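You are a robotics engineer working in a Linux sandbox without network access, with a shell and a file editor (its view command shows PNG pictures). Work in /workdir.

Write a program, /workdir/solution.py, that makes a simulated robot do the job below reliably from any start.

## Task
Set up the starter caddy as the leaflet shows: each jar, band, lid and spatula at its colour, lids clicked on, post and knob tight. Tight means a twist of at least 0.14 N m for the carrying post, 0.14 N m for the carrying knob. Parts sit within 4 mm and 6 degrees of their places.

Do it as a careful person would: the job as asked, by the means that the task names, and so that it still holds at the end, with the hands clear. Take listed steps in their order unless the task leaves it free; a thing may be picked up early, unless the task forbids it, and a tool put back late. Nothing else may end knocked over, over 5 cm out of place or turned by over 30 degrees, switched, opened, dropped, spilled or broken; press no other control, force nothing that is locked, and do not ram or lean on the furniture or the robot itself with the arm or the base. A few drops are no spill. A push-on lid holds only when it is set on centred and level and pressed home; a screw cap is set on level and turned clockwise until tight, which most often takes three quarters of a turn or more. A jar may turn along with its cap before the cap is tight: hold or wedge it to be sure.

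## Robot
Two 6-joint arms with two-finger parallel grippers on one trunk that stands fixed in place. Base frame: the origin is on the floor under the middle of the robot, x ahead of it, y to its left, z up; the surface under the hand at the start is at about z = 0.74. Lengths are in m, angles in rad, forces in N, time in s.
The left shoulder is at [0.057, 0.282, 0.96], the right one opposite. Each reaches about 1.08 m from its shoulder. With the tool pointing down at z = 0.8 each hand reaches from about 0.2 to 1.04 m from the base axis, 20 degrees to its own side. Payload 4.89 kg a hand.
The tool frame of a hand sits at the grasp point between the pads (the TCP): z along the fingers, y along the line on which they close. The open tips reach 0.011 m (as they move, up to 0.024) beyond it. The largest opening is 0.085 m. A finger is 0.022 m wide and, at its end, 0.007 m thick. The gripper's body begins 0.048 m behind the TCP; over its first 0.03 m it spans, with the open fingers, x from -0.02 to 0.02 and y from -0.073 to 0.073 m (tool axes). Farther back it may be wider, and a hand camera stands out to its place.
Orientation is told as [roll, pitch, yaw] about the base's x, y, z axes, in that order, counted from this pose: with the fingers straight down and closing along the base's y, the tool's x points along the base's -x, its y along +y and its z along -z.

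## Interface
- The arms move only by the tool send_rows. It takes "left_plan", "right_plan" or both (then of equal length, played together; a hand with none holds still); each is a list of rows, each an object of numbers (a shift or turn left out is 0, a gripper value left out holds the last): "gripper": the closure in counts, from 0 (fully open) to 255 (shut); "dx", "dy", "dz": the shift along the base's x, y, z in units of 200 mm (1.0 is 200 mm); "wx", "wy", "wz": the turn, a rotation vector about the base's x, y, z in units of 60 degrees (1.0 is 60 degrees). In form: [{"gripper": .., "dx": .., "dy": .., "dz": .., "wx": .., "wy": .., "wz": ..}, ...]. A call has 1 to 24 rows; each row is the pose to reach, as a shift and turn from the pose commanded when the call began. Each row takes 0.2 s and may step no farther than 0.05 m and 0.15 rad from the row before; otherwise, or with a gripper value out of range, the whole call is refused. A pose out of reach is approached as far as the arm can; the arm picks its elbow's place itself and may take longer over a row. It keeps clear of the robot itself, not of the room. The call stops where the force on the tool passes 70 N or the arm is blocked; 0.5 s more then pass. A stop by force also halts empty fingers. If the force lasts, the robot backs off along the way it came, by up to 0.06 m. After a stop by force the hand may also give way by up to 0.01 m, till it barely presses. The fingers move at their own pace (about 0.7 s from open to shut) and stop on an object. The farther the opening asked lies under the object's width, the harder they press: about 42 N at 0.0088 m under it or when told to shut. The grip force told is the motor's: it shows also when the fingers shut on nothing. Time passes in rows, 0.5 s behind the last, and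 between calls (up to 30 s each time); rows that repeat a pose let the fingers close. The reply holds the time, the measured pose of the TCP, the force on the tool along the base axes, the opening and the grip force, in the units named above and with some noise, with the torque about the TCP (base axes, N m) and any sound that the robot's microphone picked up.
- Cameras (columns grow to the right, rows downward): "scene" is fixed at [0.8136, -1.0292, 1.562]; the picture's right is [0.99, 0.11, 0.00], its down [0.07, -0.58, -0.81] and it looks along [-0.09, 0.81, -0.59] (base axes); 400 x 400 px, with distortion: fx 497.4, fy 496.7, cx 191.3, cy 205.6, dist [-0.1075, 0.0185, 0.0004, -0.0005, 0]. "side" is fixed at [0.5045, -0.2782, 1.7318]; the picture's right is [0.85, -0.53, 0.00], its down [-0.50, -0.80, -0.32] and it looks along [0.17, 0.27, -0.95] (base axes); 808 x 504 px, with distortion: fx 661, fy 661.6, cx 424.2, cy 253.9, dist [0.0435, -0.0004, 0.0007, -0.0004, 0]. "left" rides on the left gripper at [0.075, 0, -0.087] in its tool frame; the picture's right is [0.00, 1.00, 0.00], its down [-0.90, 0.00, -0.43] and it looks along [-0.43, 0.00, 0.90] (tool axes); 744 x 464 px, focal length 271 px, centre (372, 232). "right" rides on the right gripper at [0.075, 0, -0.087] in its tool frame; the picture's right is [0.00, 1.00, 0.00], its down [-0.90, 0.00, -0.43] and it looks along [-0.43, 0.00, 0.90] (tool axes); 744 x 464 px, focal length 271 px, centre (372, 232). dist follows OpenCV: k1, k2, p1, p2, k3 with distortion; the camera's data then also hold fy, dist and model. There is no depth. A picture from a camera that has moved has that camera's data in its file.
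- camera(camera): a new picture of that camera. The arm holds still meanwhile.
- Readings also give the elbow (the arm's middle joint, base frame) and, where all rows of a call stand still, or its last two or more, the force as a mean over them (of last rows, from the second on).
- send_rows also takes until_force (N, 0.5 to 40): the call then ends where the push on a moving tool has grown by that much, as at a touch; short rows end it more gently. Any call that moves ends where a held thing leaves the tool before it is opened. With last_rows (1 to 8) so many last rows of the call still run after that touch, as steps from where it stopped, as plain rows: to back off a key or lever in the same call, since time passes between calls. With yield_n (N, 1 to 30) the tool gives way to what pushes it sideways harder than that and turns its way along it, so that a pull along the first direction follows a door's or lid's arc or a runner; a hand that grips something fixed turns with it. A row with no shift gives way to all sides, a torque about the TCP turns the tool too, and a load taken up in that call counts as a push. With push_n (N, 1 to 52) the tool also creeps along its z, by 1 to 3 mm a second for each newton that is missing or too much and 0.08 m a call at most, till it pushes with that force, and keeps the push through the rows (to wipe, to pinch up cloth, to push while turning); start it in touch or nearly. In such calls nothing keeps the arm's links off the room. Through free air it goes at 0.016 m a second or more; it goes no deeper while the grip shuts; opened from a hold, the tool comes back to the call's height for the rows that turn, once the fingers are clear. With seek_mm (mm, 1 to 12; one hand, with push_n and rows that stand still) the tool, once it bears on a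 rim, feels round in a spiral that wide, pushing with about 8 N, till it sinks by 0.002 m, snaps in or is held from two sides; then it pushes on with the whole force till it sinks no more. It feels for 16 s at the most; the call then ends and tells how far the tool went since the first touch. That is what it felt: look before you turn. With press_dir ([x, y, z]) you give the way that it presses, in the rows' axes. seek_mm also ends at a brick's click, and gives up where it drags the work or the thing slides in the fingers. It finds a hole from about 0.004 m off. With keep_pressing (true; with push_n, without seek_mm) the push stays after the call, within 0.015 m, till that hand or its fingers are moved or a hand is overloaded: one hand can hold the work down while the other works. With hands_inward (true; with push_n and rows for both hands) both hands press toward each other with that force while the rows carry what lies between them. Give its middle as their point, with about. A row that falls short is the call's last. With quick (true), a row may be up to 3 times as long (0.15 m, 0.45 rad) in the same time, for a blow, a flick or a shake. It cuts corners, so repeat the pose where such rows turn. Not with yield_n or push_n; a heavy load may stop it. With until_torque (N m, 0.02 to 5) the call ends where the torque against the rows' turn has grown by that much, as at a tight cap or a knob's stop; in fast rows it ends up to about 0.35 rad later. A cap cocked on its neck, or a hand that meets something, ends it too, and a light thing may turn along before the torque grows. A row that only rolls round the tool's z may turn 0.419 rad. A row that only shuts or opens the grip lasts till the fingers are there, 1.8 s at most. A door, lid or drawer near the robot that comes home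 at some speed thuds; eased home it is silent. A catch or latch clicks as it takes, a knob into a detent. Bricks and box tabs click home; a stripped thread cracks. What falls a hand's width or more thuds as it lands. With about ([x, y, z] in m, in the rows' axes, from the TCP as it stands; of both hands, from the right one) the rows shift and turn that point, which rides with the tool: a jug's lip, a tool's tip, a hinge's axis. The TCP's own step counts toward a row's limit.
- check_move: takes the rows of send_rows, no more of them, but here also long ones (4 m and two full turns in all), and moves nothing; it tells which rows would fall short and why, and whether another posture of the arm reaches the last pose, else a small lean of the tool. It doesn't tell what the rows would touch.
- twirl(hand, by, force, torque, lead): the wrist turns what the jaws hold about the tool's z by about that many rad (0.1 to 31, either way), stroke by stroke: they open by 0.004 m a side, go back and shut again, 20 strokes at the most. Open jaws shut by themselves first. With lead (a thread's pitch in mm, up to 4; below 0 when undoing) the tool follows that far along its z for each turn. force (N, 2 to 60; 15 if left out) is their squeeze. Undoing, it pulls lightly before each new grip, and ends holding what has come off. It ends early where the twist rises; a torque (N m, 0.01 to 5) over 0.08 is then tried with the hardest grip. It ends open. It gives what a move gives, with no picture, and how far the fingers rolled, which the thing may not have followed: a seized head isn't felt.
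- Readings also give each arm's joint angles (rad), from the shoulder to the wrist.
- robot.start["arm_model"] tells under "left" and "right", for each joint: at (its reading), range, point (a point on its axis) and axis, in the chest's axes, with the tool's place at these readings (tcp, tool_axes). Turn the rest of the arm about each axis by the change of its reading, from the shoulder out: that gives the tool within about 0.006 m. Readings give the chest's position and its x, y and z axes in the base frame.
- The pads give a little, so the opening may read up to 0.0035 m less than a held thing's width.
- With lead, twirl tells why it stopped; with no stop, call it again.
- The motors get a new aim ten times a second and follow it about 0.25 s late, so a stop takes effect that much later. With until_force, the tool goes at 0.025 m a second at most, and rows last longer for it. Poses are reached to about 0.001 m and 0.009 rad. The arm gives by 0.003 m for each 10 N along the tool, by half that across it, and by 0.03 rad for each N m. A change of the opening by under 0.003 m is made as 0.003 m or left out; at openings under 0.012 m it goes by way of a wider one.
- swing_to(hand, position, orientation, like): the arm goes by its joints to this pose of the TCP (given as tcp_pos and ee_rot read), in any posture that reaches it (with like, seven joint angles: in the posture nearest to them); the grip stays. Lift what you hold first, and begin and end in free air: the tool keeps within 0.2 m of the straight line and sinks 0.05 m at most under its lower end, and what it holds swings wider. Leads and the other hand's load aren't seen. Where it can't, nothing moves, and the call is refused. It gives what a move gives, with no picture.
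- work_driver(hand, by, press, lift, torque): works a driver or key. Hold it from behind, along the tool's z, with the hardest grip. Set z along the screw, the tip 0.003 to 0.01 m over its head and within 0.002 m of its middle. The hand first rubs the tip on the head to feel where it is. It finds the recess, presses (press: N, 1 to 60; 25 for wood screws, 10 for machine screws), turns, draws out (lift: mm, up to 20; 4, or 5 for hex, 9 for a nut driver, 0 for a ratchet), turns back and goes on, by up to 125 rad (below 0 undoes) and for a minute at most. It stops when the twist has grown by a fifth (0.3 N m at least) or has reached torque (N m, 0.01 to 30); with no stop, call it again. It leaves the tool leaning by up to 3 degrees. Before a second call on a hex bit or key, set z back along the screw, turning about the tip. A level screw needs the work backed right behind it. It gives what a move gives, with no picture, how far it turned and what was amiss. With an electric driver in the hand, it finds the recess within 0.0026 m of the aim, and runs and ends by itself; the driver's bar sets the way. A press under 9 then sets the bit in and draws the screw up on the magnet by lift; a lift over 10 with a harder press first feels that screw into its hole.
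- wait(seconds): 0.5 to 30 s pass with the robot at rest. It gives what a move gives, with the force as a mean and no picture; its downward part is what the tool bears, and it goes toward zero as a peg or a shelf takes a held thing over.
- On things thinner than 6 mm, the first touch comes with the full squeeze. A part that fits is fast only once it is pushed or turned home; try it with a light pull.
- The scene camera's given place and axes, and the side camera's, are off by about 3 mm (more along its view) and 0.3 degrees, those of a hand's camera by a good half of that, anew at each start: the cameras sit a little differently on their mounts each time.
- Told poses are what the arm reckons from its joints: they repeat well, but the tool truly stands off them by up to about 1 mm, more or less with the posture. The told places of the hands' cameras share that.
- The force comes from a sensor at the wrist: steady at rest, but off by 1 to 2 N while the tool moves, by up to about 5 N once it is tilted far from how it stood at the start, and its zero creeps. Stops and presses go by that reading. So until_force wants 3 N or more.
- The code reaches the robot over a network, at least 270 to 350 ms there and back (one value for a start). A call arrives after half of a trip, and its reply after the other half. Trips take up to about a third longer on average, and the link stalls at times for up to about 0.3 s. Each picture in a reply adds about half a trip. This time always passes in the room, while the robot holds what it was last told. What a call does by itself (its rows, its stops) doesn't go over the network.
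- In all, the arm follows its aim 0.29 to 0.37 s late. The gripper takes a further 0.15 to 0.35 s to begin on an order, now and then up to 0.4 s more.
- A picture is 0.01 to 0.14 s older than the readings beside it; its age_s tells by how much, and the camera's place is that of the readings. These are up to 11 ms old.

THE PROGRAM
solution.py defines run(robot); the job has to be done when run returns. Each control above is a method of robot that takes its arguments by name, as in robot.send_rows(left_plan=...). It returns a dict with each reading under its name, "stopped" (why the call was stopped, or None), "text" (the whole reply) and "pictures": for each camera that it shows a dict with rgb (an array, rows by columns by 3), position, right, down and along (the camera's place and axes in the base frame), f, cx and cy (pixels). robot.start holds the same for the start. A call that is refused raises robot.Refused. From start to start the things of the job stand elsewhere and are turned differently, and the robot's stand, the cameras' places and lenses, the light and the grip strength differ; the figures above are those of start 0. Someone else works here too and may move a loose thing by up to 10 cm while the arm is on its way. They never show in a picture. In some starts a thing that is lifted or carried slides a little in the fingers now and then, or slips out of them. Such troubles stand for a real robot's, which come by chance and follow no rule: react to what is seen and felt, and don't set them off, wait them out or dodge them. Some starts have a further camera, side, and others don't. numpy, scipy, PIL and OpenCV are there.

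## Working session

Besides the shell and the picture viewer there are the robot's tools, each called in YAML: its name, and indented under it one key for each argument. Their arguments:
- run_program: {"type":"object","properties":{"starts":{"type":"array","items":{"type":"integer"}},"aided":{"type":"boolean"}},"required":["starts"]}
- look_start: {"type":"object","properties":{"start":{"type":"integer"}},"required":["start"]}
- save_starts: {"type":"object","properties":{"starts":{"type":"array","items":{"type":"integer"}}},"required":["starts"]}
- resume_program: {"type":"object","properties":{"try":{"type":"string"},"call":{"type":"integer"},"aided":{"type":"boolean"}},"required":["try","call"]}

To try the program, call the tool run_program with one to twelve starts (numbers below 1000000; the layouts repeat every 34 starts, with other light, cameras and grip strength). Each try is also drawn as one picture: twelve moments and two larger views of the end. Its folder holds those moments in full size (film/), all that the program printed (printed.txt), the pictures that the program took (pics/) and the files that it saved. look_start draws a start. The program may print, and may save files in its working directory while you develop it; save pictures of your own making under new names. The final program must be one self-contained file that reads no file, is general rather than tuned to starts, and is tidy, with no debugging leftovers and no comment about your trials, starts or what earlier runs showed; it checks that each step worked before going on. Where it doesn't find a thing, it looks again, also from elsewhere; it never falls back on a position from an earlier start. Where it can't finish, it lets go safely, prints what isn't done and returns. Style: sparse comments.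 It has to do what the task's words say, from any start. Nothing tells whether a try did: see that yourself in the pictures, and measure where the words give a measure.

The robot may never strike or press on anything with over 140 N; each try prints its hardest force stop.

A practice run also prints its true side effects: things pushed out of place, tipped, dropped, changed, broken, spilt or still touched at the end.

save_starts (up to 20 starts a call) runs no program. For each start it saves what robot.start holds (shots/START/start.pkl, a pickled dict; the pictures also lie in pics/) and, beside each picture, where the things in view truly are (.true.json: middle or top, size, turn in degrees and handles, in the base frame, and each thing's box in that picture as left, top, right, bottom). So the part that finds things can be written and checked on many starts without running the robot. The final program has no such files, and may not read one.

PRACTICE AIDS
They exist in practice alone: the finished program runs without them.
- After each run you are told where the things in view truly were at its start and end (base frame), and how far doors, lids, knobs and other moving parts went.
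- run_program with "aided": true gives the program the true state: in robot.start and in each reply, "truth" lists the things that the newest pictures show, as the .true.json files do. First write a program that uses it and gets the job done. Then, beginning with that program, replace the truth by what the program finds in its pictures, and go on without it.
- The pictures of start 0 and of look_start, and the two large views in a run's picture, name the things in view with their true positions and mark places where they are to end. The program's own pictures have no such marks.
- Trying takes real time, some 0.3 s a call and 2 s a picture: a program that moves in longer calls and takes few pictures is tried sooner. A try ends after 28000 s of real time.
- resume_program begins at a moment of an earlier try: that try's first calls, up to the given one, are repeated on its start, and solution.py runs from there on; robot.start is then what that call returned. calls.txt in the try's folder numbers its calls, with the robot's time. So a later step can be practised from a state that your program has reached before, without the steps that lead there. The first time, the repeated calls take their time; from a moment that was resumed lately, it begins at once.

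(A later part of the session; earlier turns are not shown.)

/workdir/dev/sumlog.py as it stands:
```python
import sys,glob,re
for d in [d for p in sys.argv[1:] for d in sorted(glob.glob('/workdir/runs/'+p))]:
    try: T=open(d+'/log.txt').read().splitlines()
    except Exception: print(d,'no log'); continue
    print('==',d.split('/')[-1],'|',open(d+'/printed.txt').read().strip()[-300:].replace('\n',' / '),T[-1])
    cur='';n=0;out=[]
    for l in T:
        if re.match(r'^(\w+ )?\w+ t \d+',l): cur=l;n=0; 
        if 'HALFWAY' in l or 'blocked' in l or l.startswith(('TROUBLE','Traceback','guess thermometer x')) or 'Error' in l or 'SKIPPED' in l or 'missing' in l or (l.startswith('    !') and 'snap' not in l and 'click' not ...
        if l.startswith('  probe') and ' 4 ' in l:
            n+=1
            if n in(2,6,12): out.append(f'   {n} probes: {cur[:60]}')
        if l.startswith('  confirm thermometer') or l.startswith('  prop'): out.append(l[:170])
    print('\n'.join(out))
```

```bash
cd /workdir; python dev/sumlog.py '019*'
```

```text
== 019_start39 | Not done: the thermometer (the thermometer stands askew). cpu 88
   TROUBLE the red jar is not where it was
   2 probes: green lid t 996 right lean 0 w 55.0 73.0 cost 1.7 
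   6 probes: green lid t 996 right lean 0 w 55.0 73.0 cost 1.7 
   2 probes: green spatula t 1290 right lean 0 w 21.0 39.0 cost 0.6 
   TROUBLE the thermometer cannot be set down as it is held
  prop [0.2, 0.1, 0.1] [-8.1, 0.4, 104.7] [3.6, 2.2, 0.4]
  confirm thermometer 141 0.78 0.77 [0.1, -0.0, 0.7] [-59.2, 64.5] mid [-3.8, 0.2]  TRUE-est [-0.5, -0.3, -0.5] tilt 6
  confirm thermometer 142 0.91 0.72 [-0.1, 0.3, 0.2] [-40.3, 83.5] mid [-4.2, 1.8]  TRUE-est [-0.7, -1.8, -0.0] tilt 6
   TROUBLE the thermometer stands askew
  prop [-0.9, 0.6, 0.6] [7.4, 0.1, 105.3] [0.2, 3.0, -0.1]
  confirm thermometer 150 0.79 0.69 [0.1, -0.2, -0.5] [67.8, -66.2] mid [4.5, 0.0]  TRUE-est [-1.8, -1.3, 0.7] tilt 6
  confirm thermometer 151 0.91 0.69 [-0.3, 0.1, -0.3] [71.0, -65.6] mid [4.1, 0.0]  TRUE-est [-1.5, -1.6, 0.6] tilt 6
   TROUBLE the thermometer stands askew
  prop [0.5, -0.4, -2.3] [-7.7, -0.0, 102.4] [1.7, 0.0, -0.7]
  confirm thermometer 159 0.79 0.72 [0.0, -1.1, -0.5] [-67.5, 62.9] mid [-3.3, -1.0]  TRUE-est [-1.4, -0.8, 0.8] tilt 6
  confirm thermometer 160 0.91 0.74 [0.1, -0.8, -0.0] [-74.7, 67.2] mid [-4.0, -0.8]  TRUE-est [-1.0, -1.7, 0.3] tilt 6
   TROUBLE the thermometer stands askew
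== 019_start50 | Not done: the blue lid (the blue lid was not between the fingers). cpu 107
   TROUBLE the blue lid was not between the fingers
       missing red lid
   TROUBLE the blue lid was not between the fingers
       missing red lid
   TROUBLE the blue lid was not between the fingers
   TROUBLE the blue lid was not between the fingers
   TROUBLE the blue lid was not between the fingers
   TROUBLE the blue lid was not between the fingers
   TROUBLE the blue lid was not between the fingers
  prop [0.9, -0.3, -0.3] [-7.4, -0.3, 104.4] [-0.3, -0.3, -2.7]
  confirm thermometer 153 0.88 0.85 [0.1, 0.0, 0.0] [-64.5, 44.5] mid [-3.4, -0.1]  TRUE-est [1.1, 0.8, 0.1] tilt 5
  confirm thermometer 154 0.85 0.73 [0.5, -0.1, 0.4] [-69.3, 46.6] mid [-3.3, -0.1]  TRUE-est [0.6, 0.9, -0.2] tilt 5
   TROUBLE the blue lid was not between the fingers
   TROUBLE the blue lid was not between the fingers
   TROUBLE the blue lid was not between the fingers
   TROUBLE the blue lid was not between the fingers
   TROUBLE the blue lid was not between the fingers
   TROUBLE the blue lid was not between the fingers
   TROUBLE the blue lid was not between the fingers
  confirm thermometer 200 0.82 0.68 [0.3, -0.3, -0.0] [-71.9, 49.1] mid [-3.1, -0.1]  TRUE-est [0.6, 1.0, -0.2] tilt 5
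   TROUBLE the blue lid was not between the fingers
   TROUBLE the blue lid was not between the fingers
   TROUBLE the blue lid was not between the fingers
   TROUBLE the blue lid was not between the fingers
   TROUBLE the blue lid was not between the fingers
   TROUBLE the blue lid was not between the fingers
   TROUBLE the blue lid was not between the fingers
  confirm thermometer 247 0.85 0.71 [0.3, 0.5, 0.0] [-75.8, 44.1] mid [-3.1, 0.1]  TRUE-est [0.4, 0.8, -0.2] tilt 5
== 019_start52 | The caddy is set up. cpu 101
   2 probes: blue band t 707 right lean 0 w 58.0 76.0 cost 1.8 
   thermometer t 1443 right lean 109 w 5.0 23.0 cost 9.9 HALFWAY
   2 probes: thermometer t 1443 right lean 109 w 5.0 23.0 cost 9.9 HALFWA
   6 probes: thermometer t 1443 right lean 109 w 5.0 23.0 cost 9.9 HALFWA
   12 probes: thermometer t 1443 right lean 109 w 5.0 23.0 cost 9.9 HALFWA
   TROUBLE the thermometer did not go in
   TROUBLE in put back the thermometer did not go in
   thermometer t 2247 right lean 101 w 5.0 23.0 cost 9.5 HALFWAY
  prop [-1.3, 0.1, 0.1] [7.4, -0.2, 104.7] [-0.9, -0.7, 2.1]
  confirm thermometer 190 0.84 0.8 [-0.0, 0.1, 0.2] [44.9, -73.2] mid [3.5, -1.2]  TRUE-est [0.6, 0.8, -0.0] tilt 5
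  confirm thermometer 191 0.88 0.73 [-0.1, -0.1, 0.4] [46.6, -71.0] mid [3.6, -1.3]  TRUE-est [0.3, 0.6, -0.2] tilt 5
== 019_start53 |    locate red spatula [600.0, 380.0, 755.0] [2844, 2845, 2846] 0.0 None
   thermometer t 1366 right lean 109 w 36.0 54.0 cost 6.6 HALFWAY
   TROUBLE the right arm fell short: stopped in row 6 (right hand): the force on the tool passed its limit at 71 N (the readings are from after the stop); the commanded pose
   thermometer t 1464 right lean 105 w 36.0 54.0 cost 6.4 HALFWAY
   TROUBLE the right arm fell short: stopped in row 9 (right hand): the force on the tool passed its limit at 106 N (the readings are from after the stop); the commanded pos
   thermometer t 1563 right lean 105 w 36.0 54.0 cost 6.2 HALFWAY
   TROUBLE the right arm fell short: out of reach
   TROUBLE in put back the thermometer cannot be set down as it is held
   TROUBLE the thermometer was not between the fingers
   TROUBLE the thermometer is not where it was
   TROUBLE no hand can take the thermometer
   TROUBLE the base is not where it was
     LOOKS SKIPPED 1
   TROUBLE the base was not found
   TROUBLE the knob is not in its seat
   TROUBLE the blue lid is not in its seat
   TROUBLE the green lid is not in its seat
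   TROUBLE the yellow lid is not in its seat
   TROUBLE the red lid is not in its seat
   TROUBLE the blue spatula is not in its seat
   TROUBLE the green spatula is not in its seat
   TROUBLE the yellow spatula is not in its seat
   TROUBLE the red spatula is not in its seat
   TROUBLE the pen is not in its seat
   TROUBLE the knob was not found
     LOOKS SKIPPED 1
     LOOKS SKIPPED 1
   TROUBLE the knob was not found
     LOOKS SKIPPED 1
       ! 2922 right ['heard: thud, thud, thud, thud', 'stops so far: 4, the hardest at 108 N']
   TROUBLE the blue lid was not found
   TROUBLE the green lid was not found
   TROUBLE the yellow lid was not found
   TROUBLE the red lid was not found
   TROUBLE the blue lid was not found
   TROUBLE the green lid was not found
   TROUBLE the yellow lid was not found
   TROUBLE the red lid was not found
   TROUBLE the blue spatula was not found
   TROUBLE the green spatula was not found
   TROUBLE the yellow spatula was not found
   TROUBLE the red spatula was not found
   TROUBLE the blue spatula was not found
   TROUBLE the green spatula was not found
   TROUBLE the yellow spatula was not found
   TROUBLE the red spatula was not found
   TROUBLE the pen is not where it was
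   TROUBLE no hand can take the pen
   TROUBLE no hand can take the thermometer
   TROUBLE no hand can take the pen
   TROUBLE no hand can take the thermometer
   TROUBLE the base is not where it was
   TROUBLE the base was not found
   TROUBLE the post is not in its seat
   TROUBLE the blue band is not in its seat
   TROUBLE the green band is not in its seat
   TROUBLE the yellow band is not in its seat
   TROUBLE the red band is not in its seat
   TROUBLE the post was not found
   TROUBLE the post was not found
   TROUBLE the blue band was not found
   TROUBLE the green band was not found
   TROUBLE the yellow band was not found
   TROUBLE the red band was not found
   TROUBLE the blue band was not found
   TROUBLE the green band was not found
   TROUBLE the yellow band was not found
   TROUBLE the red band was not found
   TROUBLE the blue spatula was not found
   TROUBLE the green spatula was not found
   TROUBLE the yellow spatula was not found
   TROUBLE the red spatula was not found
   TROUBLE the blue spatula was not found
   TROUBLE the green spatula was not found
   TROUBLE the yellow spatula was not found
   TROUBLE the red spatula was not found
   TROUBLE no hand can take the pen
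   TROUBLE no hand can take the thermometer
   TROUBLE no hand can take the pen
   TROUBLE no hand can take the thermometer
   TROUBLE the base is not where it was
   TROUBLE the base was not found
   TROUBLE the blue jar is not in its seat
   TROUBLE the green jar is not in its seat
   TROUBLE the yellow jar is not in its seat
   TROUBLE the red jar is not in its seat
   TROUBLE the post was not found
   TROUBLE the knob was not found
   TROUBLE the blue jar was not found
   TROUBLE the green jar was not found
   TROUBLE the yellow jar was not found
   TROUBLE the red jar was not found
   TROUBLE the blue band was not found
   TROUBLE the green band was not found
   TROUBLE the yellow band was not found
   TROUBLE the red band was not found
   TROUBLE the blue lid was not found
   TROUBLE the green lid was not found
   TROUBLE the yellow lid was not found
   TROUBLE the red lid was not found
   TROUBLE the blue spatula was not found
   TROUBLE the green spatula was not found
   TROUBLE the yellow spatula was not found
== 019_start59 | Not done: the pen (no hand can take the pen). cpu 160
   TROUBLE the blue band cannot be set down as it is held
   TROUBLE in put back the blue band cannot be set down as it is held
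       ! 953 left ['stopped in row 6 (left hand): the held thing left the tool; the commanded pose is now the measured one']
   TROUBLE the red band slipped out of the fingers
   2 probes: blue spatula t 1268 right lean 0 w 21.0 39.0 cost 0.9 
   6 probes: blue spatula t 1268 right lean 0 w 21.0 39.0 cost 0.9 
   12 probes: blue spatula t 1268 right lean 0 w 21.0 39.0 cost 0.9 
   TROUBLE the blue spatula did not go in
   2 probes: blue spatula t 1676 right lean 0 w 21.0 39.0 cost 0.7 
   2 probes: green spatula t 1775 right lean 0 w 21.0 39.0 cost 0.8 
   6 probes: green spatula t 1775 right lean 0 w 21.0 39.0 cost 0.8 
   12 probes: green spatula t 1775 right lean 0 w 21.0 39.0 cost 0.8 
   TROUBLE the green spatula did not go in
   2 probes: red spatula t 2263 right lean 0 w 21.0 39.0 cost 0.7 
   6 probes: red spatula t 2263 right lean 0 w 21.0 39.0 cost 0.7 
   12 probes: red spatula t 2263 right lean 0 w 21.0 39.0 cost 0.7 
       ! 2547 right ['stopped in row 8 (right hand): the held thing left the tool; the commanded pose is now the measured one']
   TROUBLE the pen slipped out of the fingers
   pen t 2572 right lean 86 w 13.0 23.0 cost 12.6 HALFWAY
   TROUBLE the pen was not between the fingers
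   TROUBLE no hand can take the pen
   thermometer t 2668 right lean 105 w 36.0 54.0 cost 8.3 HALFWAY
  prop [-0.7, -0.9, 1.0] [7.4, -0.2, 105.7] [0.5, 2.4, 2.6]
  confirm thermometer 250 0.83 0.79 [-0.3, 0.6, 0.4] [-61.9, -60.2] mid [3.6, -0.6]  TRUE-est [-1.1, -1.8, -0.2] tilt 5
   TROUBLE no hand can take the pen
  confirm thermometer 251 0.9 0.7 [-0.8, 0.2, -0.1] [-53.1, -60.0] mid [3.9, -0.3]  TRUE-est [-0.9, -1.3, 0.3] tilt 5
   TROUBLE no hand can take the pen
   TROUBLE no hand can take the pen
  confirm thermometer 255 0.88 0.67 [-0.2, -0.2, 0.2] [-52.2, -58.2] mid [4.1, -0.3]  TRUE-est [-0.8, -1.2, 0.1] tilt 5
   TROUBLE the thermometer stands askew
   TROUBLE no hand can take the pen
  prop [-0.7, -0.2, 0.2] [7.6, -0.0, 104.9] [0.2, 0.3, -0.3]
  confirm thermometer 263 0.81 0.69 [-0.3, -0.0, -0.6] [-55.9, -51.3] mid [3.5, -0.2]  TRUE-est [-1.4, -1.7, 0.7] tilt 5
   TROUBLE no hand can take the pen
  confirm thermometer 264 0.87 0.68 [-0.6, 0.1, -0.1] [-57.2, -54.4] mid [3.9, -0.5]  TRUE-est [-0.9, -1.5, 0.2] tilt 5
== 019_start60 | The caddy is set up. cpu 67
   TROUBLE the blue jar was not between the fingers
       ! 982 right ['stopped in row 5 (right hand): the held thing left the tool; the commanded pose is now the measured one']
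   TROUBLE the blue lid slipped out of the fingers
  prop [0.8, 0.2, 1.8] [-7.7, 0.4, 106.5] [-1.3, -1.0, 3.6]
  confirm thermometer 131 0.9 0.86 [0.6, -0.2, 0.1] [-78.3, 56.4] mid [-3.7, -0.7]  TRUE-est [-0.5, 1.1, 0.1] tilt 6
  confirm thermometer 132 0.87 0.69 [-0.1, -1.1, 0.2] [-76.1, 58.3] mid [-3.6, -1.7]  TRUE-est [-0.0, 1.6, 0.0] tilt 6
== 019_start67 | Not done: the thermometer (the thermometer stands askew). cpu 101
       ! 1123 right ['stopped in row 6 (right hand): the held thing left the tool; the commanded pose is now the measured one']
   TROUBLE the blue spatula slipped out of the fingers
   2 probes: red spatula t 1281 right lean 0 w 21.0 39.0 cost 0.6 
   thermometer t 1385 right lean 71 w 36.0 54.0 cost 6.7 HALFWAY
   TROUBLE no clear way for the right arm
   2 probes: thermometer t 1480 right lean 52 w 36.0 54.0 cost 5.2 
  prop [-0.8, -0.3, 1.0] [7.3, -0.1, 105.7] [1.8, 3.4, 1.0]
  confirm thermometer 140 0.9 0.71 [0.3, 0.4, 0.5] [85.1, -56.3] mid [4.4, 2.2]  TRUE-est [-0.4, -0.2, -0.2] tilt 6
  confirm thermometer 141 0.73 0.44 [0.7, 0.7, -0.2] [63.7, -66.1] mid [4.1, 1.4]  TRUE-est [0.4, -0.0, 0.5] tilt 6
   TROUBLE the thermometer stands askew
  prop [-0.6, 0.1, 0.1] [7.5, -0.3, 104.7] [1.6, 0.4, 0.5]
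  confirm thermometer 152 0.84 0.7 [0.1, -0.1, -0.5] [58.0, -73.3] mid [4.4, -0.0]  TRUE-est [-0.8, -0.5, 0.7] tilt 6
  confirm thermometer 153 0.91 0.74 [0.2, 0.5, 0.1] [56.2, -81.7] mid [4.2, 0.0]  TRUE-est [-0.5, -1.0, 0.2] tilt 6
   TROUBLE the thermometer stands askew
  prop [1.3, 0.1, 0.5] [-7.6, 0.3, 105.1] [0.6, 1.4, 0.1]
  confirm thermometer 161 0.76 0.65 [-0.0, -0.6, -0.5] [-54.9, 72.3] mid [-3.6, -0.2]  TRUE-est [-0.7, -0.9, 0.8] tilt 6
  confirm thermometer 162 0.88 0.69 [-0.4, 0.1, 0.0] [-54.9, 67.0] mid [-4.2, -0.3]  TRUE-est [-0.0, -1.4, 0.2] tilt 6
   TROUBLE the thermometer stands askew
== 019_start71 | The caddy is set up. cpu 91
       ! 549 right ['stopped in row 6 (right hand): the held thing left the tool; the commanded pose is now the measured one']
   TROUBLE the blue jar slipped out of the fingers
       ! 638 right ['stopped in row 4 (right hand): the held thing left the tool; the commanded pose is now the measured one']
   TROUBLE the green jar slipped out of the fingers
   TROUBLE the red jar is not where it was
       ! 1262 left ['stopped in row 2 (left hand): the held thing left the tool; the commanded pose is now the measured one']
   TROUBLE the left arm fell short: stopped in row 2 (left hand): the held thing left the tool; the commanded pose is now the measured one
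   thermometer t 1494 right lean 112 w 5.0 23.0 cost 8.9 HALFWAY
  prop [-0.4, 0.5, 0.7] [8.2, 0.6, 105.3] [-1.5, -1.3, 2.1]
  confirm thermometer 154 0.89 0.84 [0.2, 0.1, 0.3] [64.1, -67.6] mid [4.3, 0.6]  TRUE-est [-1.8, -0.1, -0.0] tilt 6
  confirm thermometer 155 0.87 0.75 [-0.5, 0.2, 0.7] [69.0, -68.5] mid [3.9, 0.2]  TRUE-est [-1.1, -0.2, -0.4] tilt 6
== 019_start72 | The caddy is set up. cpu 117
   2 probes: blue spatula t 1113 right lean 7 w 21.0 39.0 cost 1.1 
   2 probes: red spatula t 1257 right lean 0 w 21.0 39.0 cost 0.6 
   2 probes: pen t 1323 right lean 0 w 14.0 32.0 cost 0.0 
   TROUBLE no clear way for the right arm
   TROUBLE the thermometer cannot be set down as it is held
  prop [-0.5, -0.5, -0.9] [7.5, -0.4, 103.8] [-1.7, 0.7, -0.9]
  confirm thermometer 135 0.81 0.87 [-0.1, 0.1, 0.2] [64.3, -66.2] mid [4.0, -0.0]  TRUE-est [0.1, 0.7, 0.0] tilt 6
  confirm thermometer 136 0.85 0.67 [-0.2, -0.8, 0.0] [74.0, -52.6] mid [4.4, 0.1]  TRUE-est [-0.8, 0.9, 0.2] tilt 6
   TROUBLE the thermometer stands askew
  prop [-1.3, -0.2, 0.6] [7.2, -0.4, 105.3] [-0.7, -0.6, -0.8]
  confirm thermometer 144 0.8 0.73 [-0.1, -0.2, -0.5] [55.2, -69.9] mid [4.0, -0.8]  TRUE-est [-0.9, 1.3, 0.8] tilt 5
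  confirm thermometer 145 0.86 0.69 [0.1, -0.6, 0.0] [52.5, -73.0] mid [4.5, -1.1]  TRUE-est [-0.9, 1.8, 0.2] tilt 5
   TROUBLE the thermometer stands askew
  prop [1.0, 0.0, 0.5] [-7.6, 0.2, 105.1] [-1.0, -0.6, -1.1]
  confirm thermometer 153 0.85 0.72 [0.0, -1.1, -0.2] [-66.3, 69.5] mid [-3.6, -0.7]  TRUE-est [-0.7, 1.6, 0.4] tilt 5
  confirm thermometer 154 0.88 0.68 [-0.0, -0.4, 0.5] [-70.3, 60.7] mid [-3.9, -0.7]  TRUE-est [-0.3, 1.5, -0.2] tilt 5
== 019_start76 | Not done: the thermometer (no hand can take the thermometer). cpu 109
   TROUBLE the red jar is not where it was
   2 probes: blue lid t 921 right lean 0 w 55.0 73.0 cost 1.7 
       ! 1050 right ['stopped in row 12 (right hand): the held thing left the tool; the commanded pose is now the measured one']
   TROUBLE the green lid slipped out of the fingers
   2 probes: blue spatula t 1261 right lean 0 w 21.0 39.0 cost 0.9 
   2 probes: green spatula t 1350 right lean 0 w 21.0 39.0 cost 0.8 
   6 probes: green spatula t 1350 right lean 0 w 21.0 39.0 cost 0.8 
   2 probes: yellow spatula t 1473 right lean 15 w 6.0 24.0 cost 1.0 
   2 probes: red spatula t 1532 right lean 0 w 21.0 39.0 cost 0.8 
   6 probes: red spatula t 1532 right lean 0 w 21.0 39.0 cost 0.8 
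   12 probes: red spatula t 1532 right lean 0 w 21.0 39.0 cost 0.8 
   thermometer t 1816 right lean 101 w 5.0 23.0 cost 11.7 HALFWAY
   TROUBLE the thermometer was not between the fingers
   thermometer t 1863 right lean 105 w 5.0 15.0 cost 15.1 HALFWAY
   TROUBLE the thermometer was not between the fingers
   thermometer t 1914 right lean 98 w 5.0 15.0 cost 17.5 HALFWAY
   TROUBLE the thermometer was not between the fingers
   TROUBLE no hand can take the thermometer
   TROUBLE no hand can take the thermometer
   TROUBLE no hand can take the thermometer
   TROUBLE no hand can take the thermometer
   TROUBLE no hand can take the thermometer
   TROUBLE no hand can take the thermometer
== 019_start79 | : the post (no hand can take the post). / Not done: the knob (its turn did not come). / Not done: the red jar (the left arm fell short: out of reach). / Not done: the red band (its turn did not come). / Not done: the red lid (its turn did not come). / Not done: the red spatula (the red spatula was not found). cpu 724
   TROUBLE the post is not in its seat
   2 probes: post t 577 left lean 34 w 22.0 40.0 cost 4.0 
   6 probes: post t 577 left lean 34 w 22.0 40.0 cost 4.0 
   12 probes: post t 577 left lean 34 w 22.0 40.0 cost 4.0 
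   TROUBLE the post did not go in
   post blocked by red jar
   red jar t 1227 left lean 0 w 48.0 66.0 cost 2.0 HALFWAY
   TROUBLE the post is not where it was
   post blocked by green jar
   green jar t 1444 left lean 0 w 48.0 66.0 cost 2.0 HALFWAY
   TROUBLE the left arm fell short: out of reach
       ! 1541 left ['heard: thud', 'stopped in row 4 (left hand): the held thing left the tool; the commanded pose is now the measured one']
   TROUBLE in put back the post slipped out of the fingers
   post blocked by knob
   knob t 1562 left lean 15 w 34.0 52.0 cost 3.0 HALFWAY
   TROUBLE no hand can take the post
   TROUBLE the left arm fell short: out of reach
       missing red lid
   TROUBLE the red jar does not stay still in the fingers
       missing red lid
   TROUBLE the left arm fell short: out of reach
       missing red lid
   TROUBLE the left arm fell short: out of reach
       missing red lid
   TROUBLE the left arm fell short: out of reach
       missing red lid
   TROUBLE the left arm fell short: out of reach
       missing red lid
   TROUBLE the left arm fell short: out of reach
       missing red lid
   TROUBLE the blue band was not reached
   TROUBLE the green spatula is not where it was
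       missing red band
       missing red band
   2 probes: green spatula t 2721 left lean 0 w 6.0 24.0 cost 0.3 
   TROUBLE the yellow spatula is not where it was
       missing red jar
       missing red lid
   TROUBLE the red spatula is not where it was
   2 probes: red spatula t 2937 left lean 7 w 6.0 24.0 cost 0.7 
   6 probes: red spatula t 2937 left lean 7 w 6.0 24.0 cost 0.7 
   12 probes: red spatula t 2937 left lean 7 w 6.0 24.0 cost 0.7 
   TROUBLE the red spatula did not go in
   TROUBLE in put back the left arm fell short: out of reach
   TROUBLE the red spatula was not found
   TROUBLE the red spatula was not found
   TROUBLE the pen is not where it was
  prop [0.6, -0.1, -0.1] [-7.6, -0.3, 104.5] [-1.2, 0.3, 3.1]
  confirm thermometer 518 0.84 0.76 [0.4, -0.4, 0.1] [-3.2, 83.3] mid [-3.2, 0.5]  TRUE-est [2.4, 0.1, 0.1] tilt 5
  confirm thermometer 519 0.94 0.74 [-0.2, -0.4, 0.0] [-5.8, 84.3] mid [-3.4, -0.2]  TRUE-est [2.0, -0.5, 0.2] tilt 5
   TROUBLE no hand can take the post
   TROUBLE no hand can take the post
   TROUBLE the left arm fell short: out of reach
   TROUBLE the left arm fell short: out of reach
   TROUBLE the left arm fell short: out of reach
   TROUBLE the left arm fell short: out of reach
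   TROUBLE the left arm fell short: out of reach
   TROUBLE the left arm fell short: out of reach
   TROUBLE the left arm fell short: out of reach
   TROUBLE the red spatula was not found
   TROUBLE the red spatula was not found
  confirm thermometer 671 0.92 0.76 [-0.2, 0.1, -0.1] [-4.5, 81.2] mid [-3.3, -0.4]  TRUE-est [1.8, -0.6, 0.3] tilt 5
   TROUBLE no hand can take the post
   TROUBLE no hand can take the post
   TROUBLE the left arm fell short: out of reach
   TROUBLE the left arm fell short: out of reach
   TROUBLE the left arm fell short: out of reach
   TROUBLE the left arm fell short: out of reach
   TROUBLE the left arm fell short: out of reach
   TROUBLE the left arm fell short: out of reach
   TROUBLE the left arm fell short: out of reach
   TROUBLE the red spatula was not found
   TROUBLE the red spatula was not found
  confirm thermometer 819 0.9 0.73 [0.2, -0.2, 0.0] [-6.1, 84.7] mid [-3.2, -0.3]  TRUE-est [1.5, -0.8, 0.2] tilt 5
   TROUBLE the red spatula was not found
== 019_start96 | The caddy is set up. cpu 86
   green band blocked by thermometer
   thermometer t 755 right lean 79 w 36.0 54.0 cost 5.7 HALFWAY
   2 probes: red lid t 1186 left lean 0 w 55.0 73.0 cost 1.7 
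  prop [0.5, -0.2, 0.5] [-7.7, 0.1, 105.2] [0.8, 0.7, -1.5]
  confirm thermometer 128 0.92 0.9 [0.1, 0.3, -0.2] [-59.5, 56.6] mid [-3.8, 0.2]  TRUE-est [1.9, 0.6, 0.4] tilt 5
  confirm thermometer 129 0.87 0.77 [-0.0, 0.3, -0.1] [-56.8, 58.3] mid [-3.8, 0.2]  TRUE-est [1.4, 0.7, 0.3] tilt 5
```

```bash
cd /workdir
grep -v "cand\|^found\|gripped" runs/019_start53/log.txt | grep -A45 "^thermometer t 1366" | cut -c1-230
```

```text
thermometer t 1366 right lean 109 w 36.0 54.0 cost 6.6 HALFWAY
  sight 113 0.72 0.77 [-1.1, 0.6, 0.9] tilt [980.0, -114.2]
  hold 115 0.59 [-0.3, 0.4, -0.0] 0.5 TRUE-est [-0.3, 0.6, 0.0] tilt 81
TROUBLE the right arm fell short: stopped in row 6 (right hand): the force on the tool passed its limit at 71 N (the readings are from after the stop); the commanded pose is now the measured one
  hold 116 0.1 [0.6, -0.5, 1.9] 0.1 
  probe [0.0, 0.0] [-0.4, -0.3] 4 True height -2.3 of 0.0 [-0.3, 0.0] [0.5, -0.6, 0.3]
  locate thermometer [993.0, -89.2, 755.0] [117, 118, 119] 0.75 [960.2, -181.1, 741.6]
  close [117, 118, 119, 120, 121] 0.72 [960.4, -181.5, 742.2] 82 TRUE-est [0.3, 0.1, -0.2] tilt 81
thermometer t 1464 right lean 105 w 36.0 54.0 cost 6.4 HALFWAY
  sight 122 0.66 0.69 [-0.2, -0.4, -0.2] tilt [645.0, 748.3]
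  hold 124 0.71 [0.4, 0.5, -0.1] 0.5 TRUE-est [0.2, 0.2, -0.1] tilt 81
TROUBLE the right arm fell short: stopped in row 9 (right hand): the force on the tool passed its limit at 106 N (the readings are from after the stop); the commanded pose is now the measured one
  hold 125 0.09 [1.0, 0.5, 1.1] 0.4 
  probe [0.0, 0.0] [0.2, 0.1] 4 True height -4.5 of 0.0 [0.4, 0.1] [0.6, -0.4, 0.2]
  locate thermometer [995.7, -140.7, 755.0] [126, 127, 128] 0.44 [991.3, -201.9, 740.5]
  close [126, 127, 128, 129, 130] 0.52 [942.5, -170.7, 743.2] 82 TRUE-est [-5.2, 1.8, 17.2] tilt 102
thermometer t 1563 right lean 105 w 36.0 54.0 cost 6.2 HALFWAY
  sight 131 0.63 0.39 [-1.2, 1.0, 1.0] tilt [772.4, 622.1]
  hold 133 0.46 [-0.7, 0.1, 0.0] 0.1 TRUE-est [-5.4, 0.4, 16.1] tilt 102
  hold 134 0.03 [-0.0, 0.0, -0.0] 0.2 
TROUBLE the right arm fell short: out of reach
  hold 135 0.17 [0.7, 0.5, 1.3] 0.4 
  swing 18.4 
TROUBLE in put back the thermometer cannot be set down as it is held
  locate thermometer [983.0, -133.0, 755.0] [136, 137, 138] 0.41 [913.3, -162.2, 746.0]
  close [136, 137, 138, 139, 140] 0.42 [806.8, -277.5, 746.0] 1 
  locate thermometer [1000.0, -220.0, 755.0] [141, 142, 143] 0.47 [1089.2, -46.7, 741.8]
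  close [141, 142, 143, 144, 145] 0.4 [1089.7, -47.4, 741.9] 81 
  locate thermometer [1000.0, -20.0, 755.0] [146, 147, 148] 0.32 [933.7, -146.7, 746.0]
  locate thermometer [800.0, -220.0, 755.0] [149, 150, 151] 0.5 [819.5, -264.5, 746.0]
  close [149, 150, 151, 152, 153] 0.46 [810.6, -272.2, 746.0] 1 
thermometer t 1752 right lean 0 w 36.0 54.0 cost 0.0 
  sight 154 0.37 0.37 [0.4, 0.5, -0.0] tilt [2.7, -0.2]
TROUBLE the thermometer was not between the fingers
  locate thermometer [811.2, -271.7, 787.0] [156, 157, 158] 0.42 [932.8, -183.6, 754.5]
  close [156, 157, 158, 159, 160] 0.4 [841.6, -264.2, 766.1] 58 
  locate thermometer [800.0, -220.0, 755.0] [161, 162, 163] 0.46 [820.0, -264.0, 746.0]
  close [161, 162, 163, 164, 165] 0.46 [810.5, -272.3, 746.0] 0 
thermometer t 1837 right lean 0 w 36.0 54.0 cost 0.1 
  sight 166 0.24 0.49 [0.4, 1.1, 0.0] tilt [5.4, -18.2]
TROUBLE the thermometer is not where it was
  locate thermometer [810.9, -272.5, 787.0] [168, 169, 170] 0.45 [924.5, -116.1, 753.3]
  close [168, 169, 170, 171, 172] 0.44 [1103.4, -157.9, 741.8] 81 
  locate thermometer [800.0, -220.0, 755.0] [173, 174, 175] 0.45 [816.1, -267.9, 746.0]
  close [173, 174, 175, 176, 177] 0.44 [816.6, -267.0, 746.0] 1 
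  locate thermometer [800.0, -420.0, 755.0] [178, 179, 180] 0.43 [1023.4, -506.1, 767.6]
```

View /workdir/runs/019_start53/film.png

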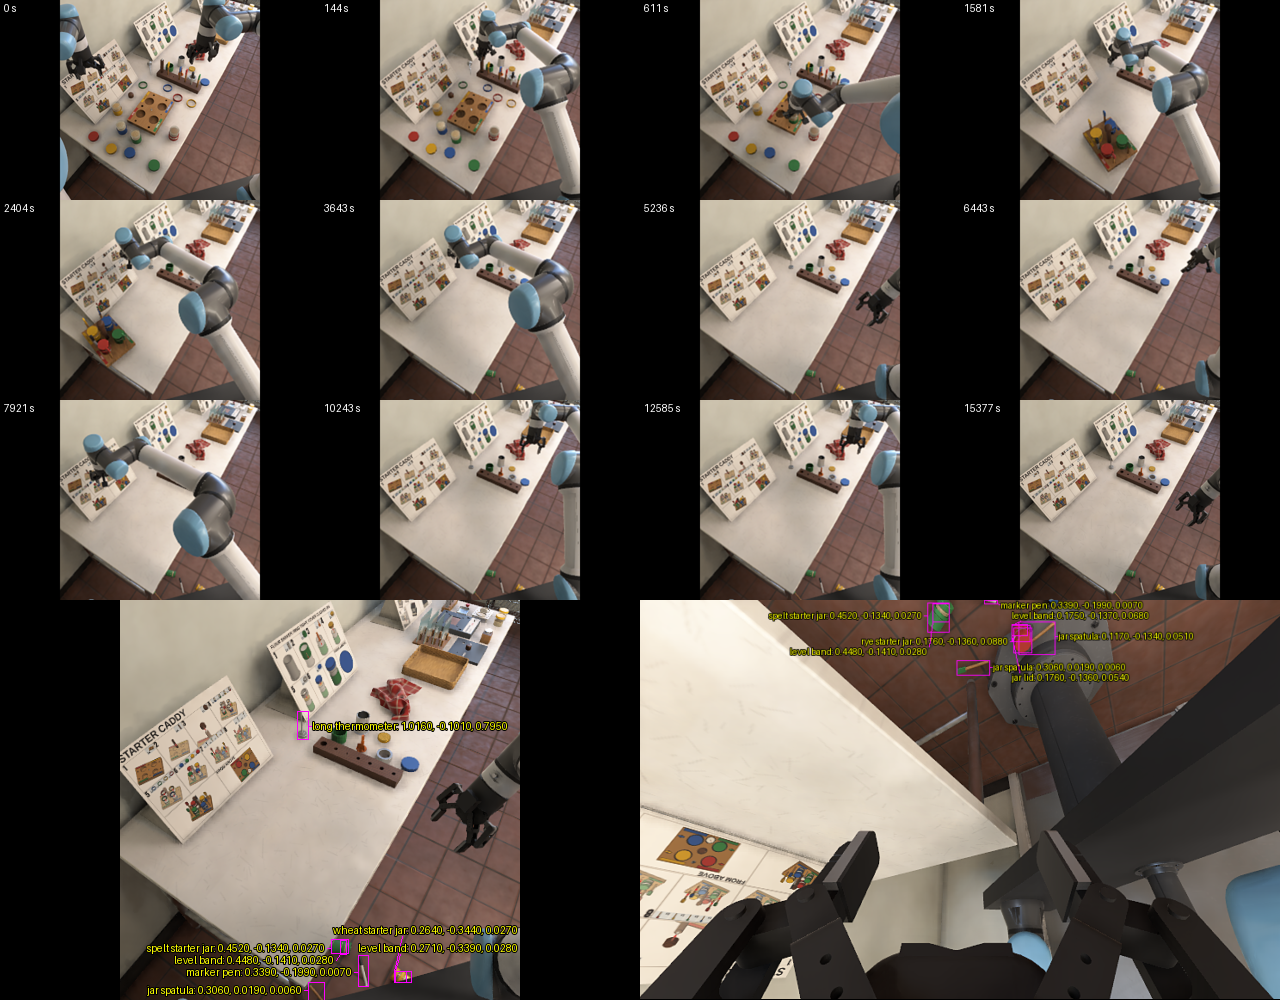

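```bash
cd /workdir && wc -l src/*.py && cat src/10_base.py
```

```text
   197 src/10_base.py
   113 src/20_view.py
   226 src/25_outline.py
   156 src/30_parts.py
   241 src/35_find.py
   269 src/40_world.py
   205 src/50_arm.py
   169 src/60_grasp.py
   467 src/70_job.py
    49 src/90_debug.py
    53 src/91_exp.py
    19 src/92_state.py
  2164 total
"""Sets up the starter caddy: post, knob, jars, bands, lids, spatulas, pen and thermometer."""
import contextlib
import copy
import functools
import itertools
import math

import cv2
import numpy as np
from scipy.ndimage import maximum_filter, uniform_filter
from scipy.spatial.transform import Rotation

MM = 0.001
DEG = math.pi / 180
X, Y, Z = np.eye(3)
DOWN = np.diag([-1.0, 1.0, -1.0])
TABLE = 0.74
COLOURS = ("blue", "green", "yellow", "red")


class Trouble(Exception):
    """A step did not go as planned."""


class Hopeless(Trouble):
    """Trying the step again at once would not help."""


class Lost(Trouble):
    """A part is not where it was thought to be."""

    def __init__(self, part, how):
        super().__init__(f"the {part.name} {how}")
        self.part = part


# ---------------------------------------------------------------- geometry

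def vec(*values):
    return np.array(values, float)


def length(v):
    return np.sqrt(np.einsum("...i,...i->...", v, v))


def unit(v):
    return v / (length(v)[..., None] + 1e-12)


def dot(a, b):
    return np.einsum("...i,...i->...", a, b)


def turn(vector):
    return Rotation.from_rotvec(vector).as_matrix()


def turn_between(a, b):
    return Rotation.from_matrix(b @ np.swapaxes(a, -1, -2)).as_rotvec()


def spin(angle):
    return turn(np.multiply.outer(angle, Z))


def pointing(yaw, lean=0.0):
    """Tool axes: fingers down, leaning by `lean` toward the heading `yaw`."""
    return spin(yaw) @ turn(np.multiply.outer(-lean, Y)) @ DOWN


def align(a, b):
    """The shortest rotation that takes direction a to direction b."""
    axis = np.cross(a, b)
    return turn(unit(axis) * math.atan2(length(axis), dot(a, b)))


def heading(v):
    return np.arctan2(v[..., 1], v[..., 0])


def wrap(angle):
    return (angle + math.pi) % (2 * math.pi) - math.pi


def ramp(value, low, high):
    return np.clip((value - low) / (high - low), 0, 1)


class Pose:
    """A place and axes, or a stack of them."""

    def __init__(self, p, R=np.eye(3)):
        self.p, self.R = np.array(p, float), np.array(R, float)

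    def __matmul__(self, other):
        return Pose(self.p + np.einsum("...ij,...j->...i", self.R, other.p), self.R @ other.R)

    def __getitem__(self, index):
        shape = np.broadcast_shapes(self.p.shape[:-1], self.R.shape[:-2])
        return Pose(np.broadcast_to(self.p, shape + (3,))[index], np.broadcast_to(self.R, shape + (3, 3))[index])

    def inverse(self):
        back = np.swapaxes(self.R, -1, -2)
        return Pose(-np.einsum("...ij,...j->...i", back, self.p), back)

    def apply(self, points):
        points = np.asarray(points, float)
        if points.ndim == 1:
            return self.p + self.R @ points
        return self.p[..., None, :] + points @ np.swapaxes(self.R, -1, -2)

    def shifted(self, by):
        return Pose(self.p + by, self.R)

    def nudged(self, six):
        return self @ Pose(six[:3], turn(six[3:]))

    @staticmethod
    def stack(poses):
        return Pose([q.p for q in poses], [q.R for q in poses])


def adjust(residuals, spread, start, scale, rounds=3):
    """Robust least squares for parameters that are expected within `spread` of zero."""
    x = np.array(start, float)
    free = np.flatnonzero(spread)
    prior = 1 / spread[free] ** 2
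    for _ in range(rounds):
        r = residuals(x)
        J = np.stack([(residuals(x + 1e-5 * np.eye(len(x))[k]) - r) / 1e-5 for k in free], 1)
        weight = 1 / (1 + (r / scale) ** 2) ** 2 / max(scale, 0.7) ** 2
        x[free] -= np.linalg.solve(J.T * weight @ J + np.diag(prior), J.T * weight @ r + prior * x[free])
    return x


# ---------------------------------------------------------------- the robot's body

def tip_reach(opening):
    return math.sqrt(0.05715 ** 2 - (opening / 2 - 0.0049) ** 2) - 0.032


def finger_spheres(opening):
    """Rows of x, y, z, radius in the tool frame; the pads come first."""
    half, tip = opening / 2, tip_reach(opening)
    rows = [(x, half + 0.0035, tip - back, 0.0042) for x in (-0.0075, 0, 0.0075) for back in (0.004, 0.012, 0.022, 0.033)]
    links = [((half + 0.008, tip - 0.024, 0.006), (half + 0.021, tip - 0.046, 0.011), 0.005),
             ((half + 0.021, tip - 0.046, 0.011), (0.060, -0.088, 0.012), 0.002),
             ((half + 0.007, tip - 0.047, 0.007), (0.013, -0.085, 0.008), 0.012)]
    for first, last, wide in links:
        rows += [(x, *row) for row in np.linspace(first, last, 4) for x in (-wide, wide)]
    rows = np.array(rows)
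    return np.stack([rows, rows * (1, -1, 1, 1)], 1).reshape(-1, 4)


PADS = 24
PALM = np.array([(0, y, -0.068, 0.020) for y in (-0.02, 0, 0.02)]
                + [(0.024 * math.cos(a), 0.024 * math.sin(a), -0.093, 0.015) for a in np.arange(8) * math.pi / 4])
WRIST = np.array([(0, 0, -0.12, 0.04), (0, 0, -0.15, 0.04), (0, 0, -0.18, 0.043), (0, 0, -0.21, 0.05),
                  (0.082, 0, -0.098, 0.02), (0.058, 0, -0.11, 0.018)]
                 + [(-0.044, y, z, 0.017) for y in (-0.01, 0.01) for z in (-0.092, -0.114)])


def hand_spheres(opening):
    return np.vstack([finger_spheres(opening), PALM, WRIST])


class Links:
    """Closed-form kinematics of one arm, with the elbow up."""
    UPPER, FORE, OFFSET, WRIST, HAND = 0.425, 0.392, 0.134, 0.1, 0.242
    RADII = vec(0.062, 0.06, 0.062, 0.06, 0.06, 0.05, 0.05, 0.05, 0.055)

    def __init__(self, start, name):
        self.side = 1 if name == "left" else -1
        self.shoulder = np.array(start["chest position"]) + start["arm_model"][name]["point"][0]

    def solve(self, tool):
        """Spare reach, wrist roll, wrist bend and the centres of spheres along the arm."""
        along = tool.R[..., 2]
        centre = tool.p - self.HAND * along
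        offset = centre - self.shoulder
        pan = heading(offset) + self.side * np.arcsin(np.minimum(1, self.OFFSET / length(offset[..., :2])))
        across = spin(pan)[..., 1]
        along = np.broadcast_to(along, across.shape)
        axis = unit(np.cross(along, across))
        roll = np.arctan2(dot(np.cross(axis, -tool.R[..., 0]), along), dot(axis, -tool.R[..., 0]))
        knuckle = centre - self.WRIST * axis
        wrist = knuckle + self.side * self.OFFSET * across
        line = wrist - self.shoulder
        span = length(line)
        foot = np.minimum((span ** 2 + self.UPPER ** 2 - self.FORE ** 2) / (2 * span), self.UPPER)
        elbow = (self.shoulder + unit(line) * foot[..., None]
                 + np.cross(unit(line), across) * np.sqrt(self.UPPER ** 2 - foot ** 2)[..., None])
        spheres = [centre, centre - 0.04 * axis, knuckle, (knuckle + wrist) / 2, wrist]
        spheres += [wrist + (elbow - wrist) * share for share in (0.15, 0.3, 0.45, 0.65)]
        bend = np.maximum(np.abs(np.arcsin(dot(along, across))), -np.arcsin(axis[..., 2]))
        return self.UPPER + self.FORE - span, roll, bend, np.stack(spheres, -2)
```

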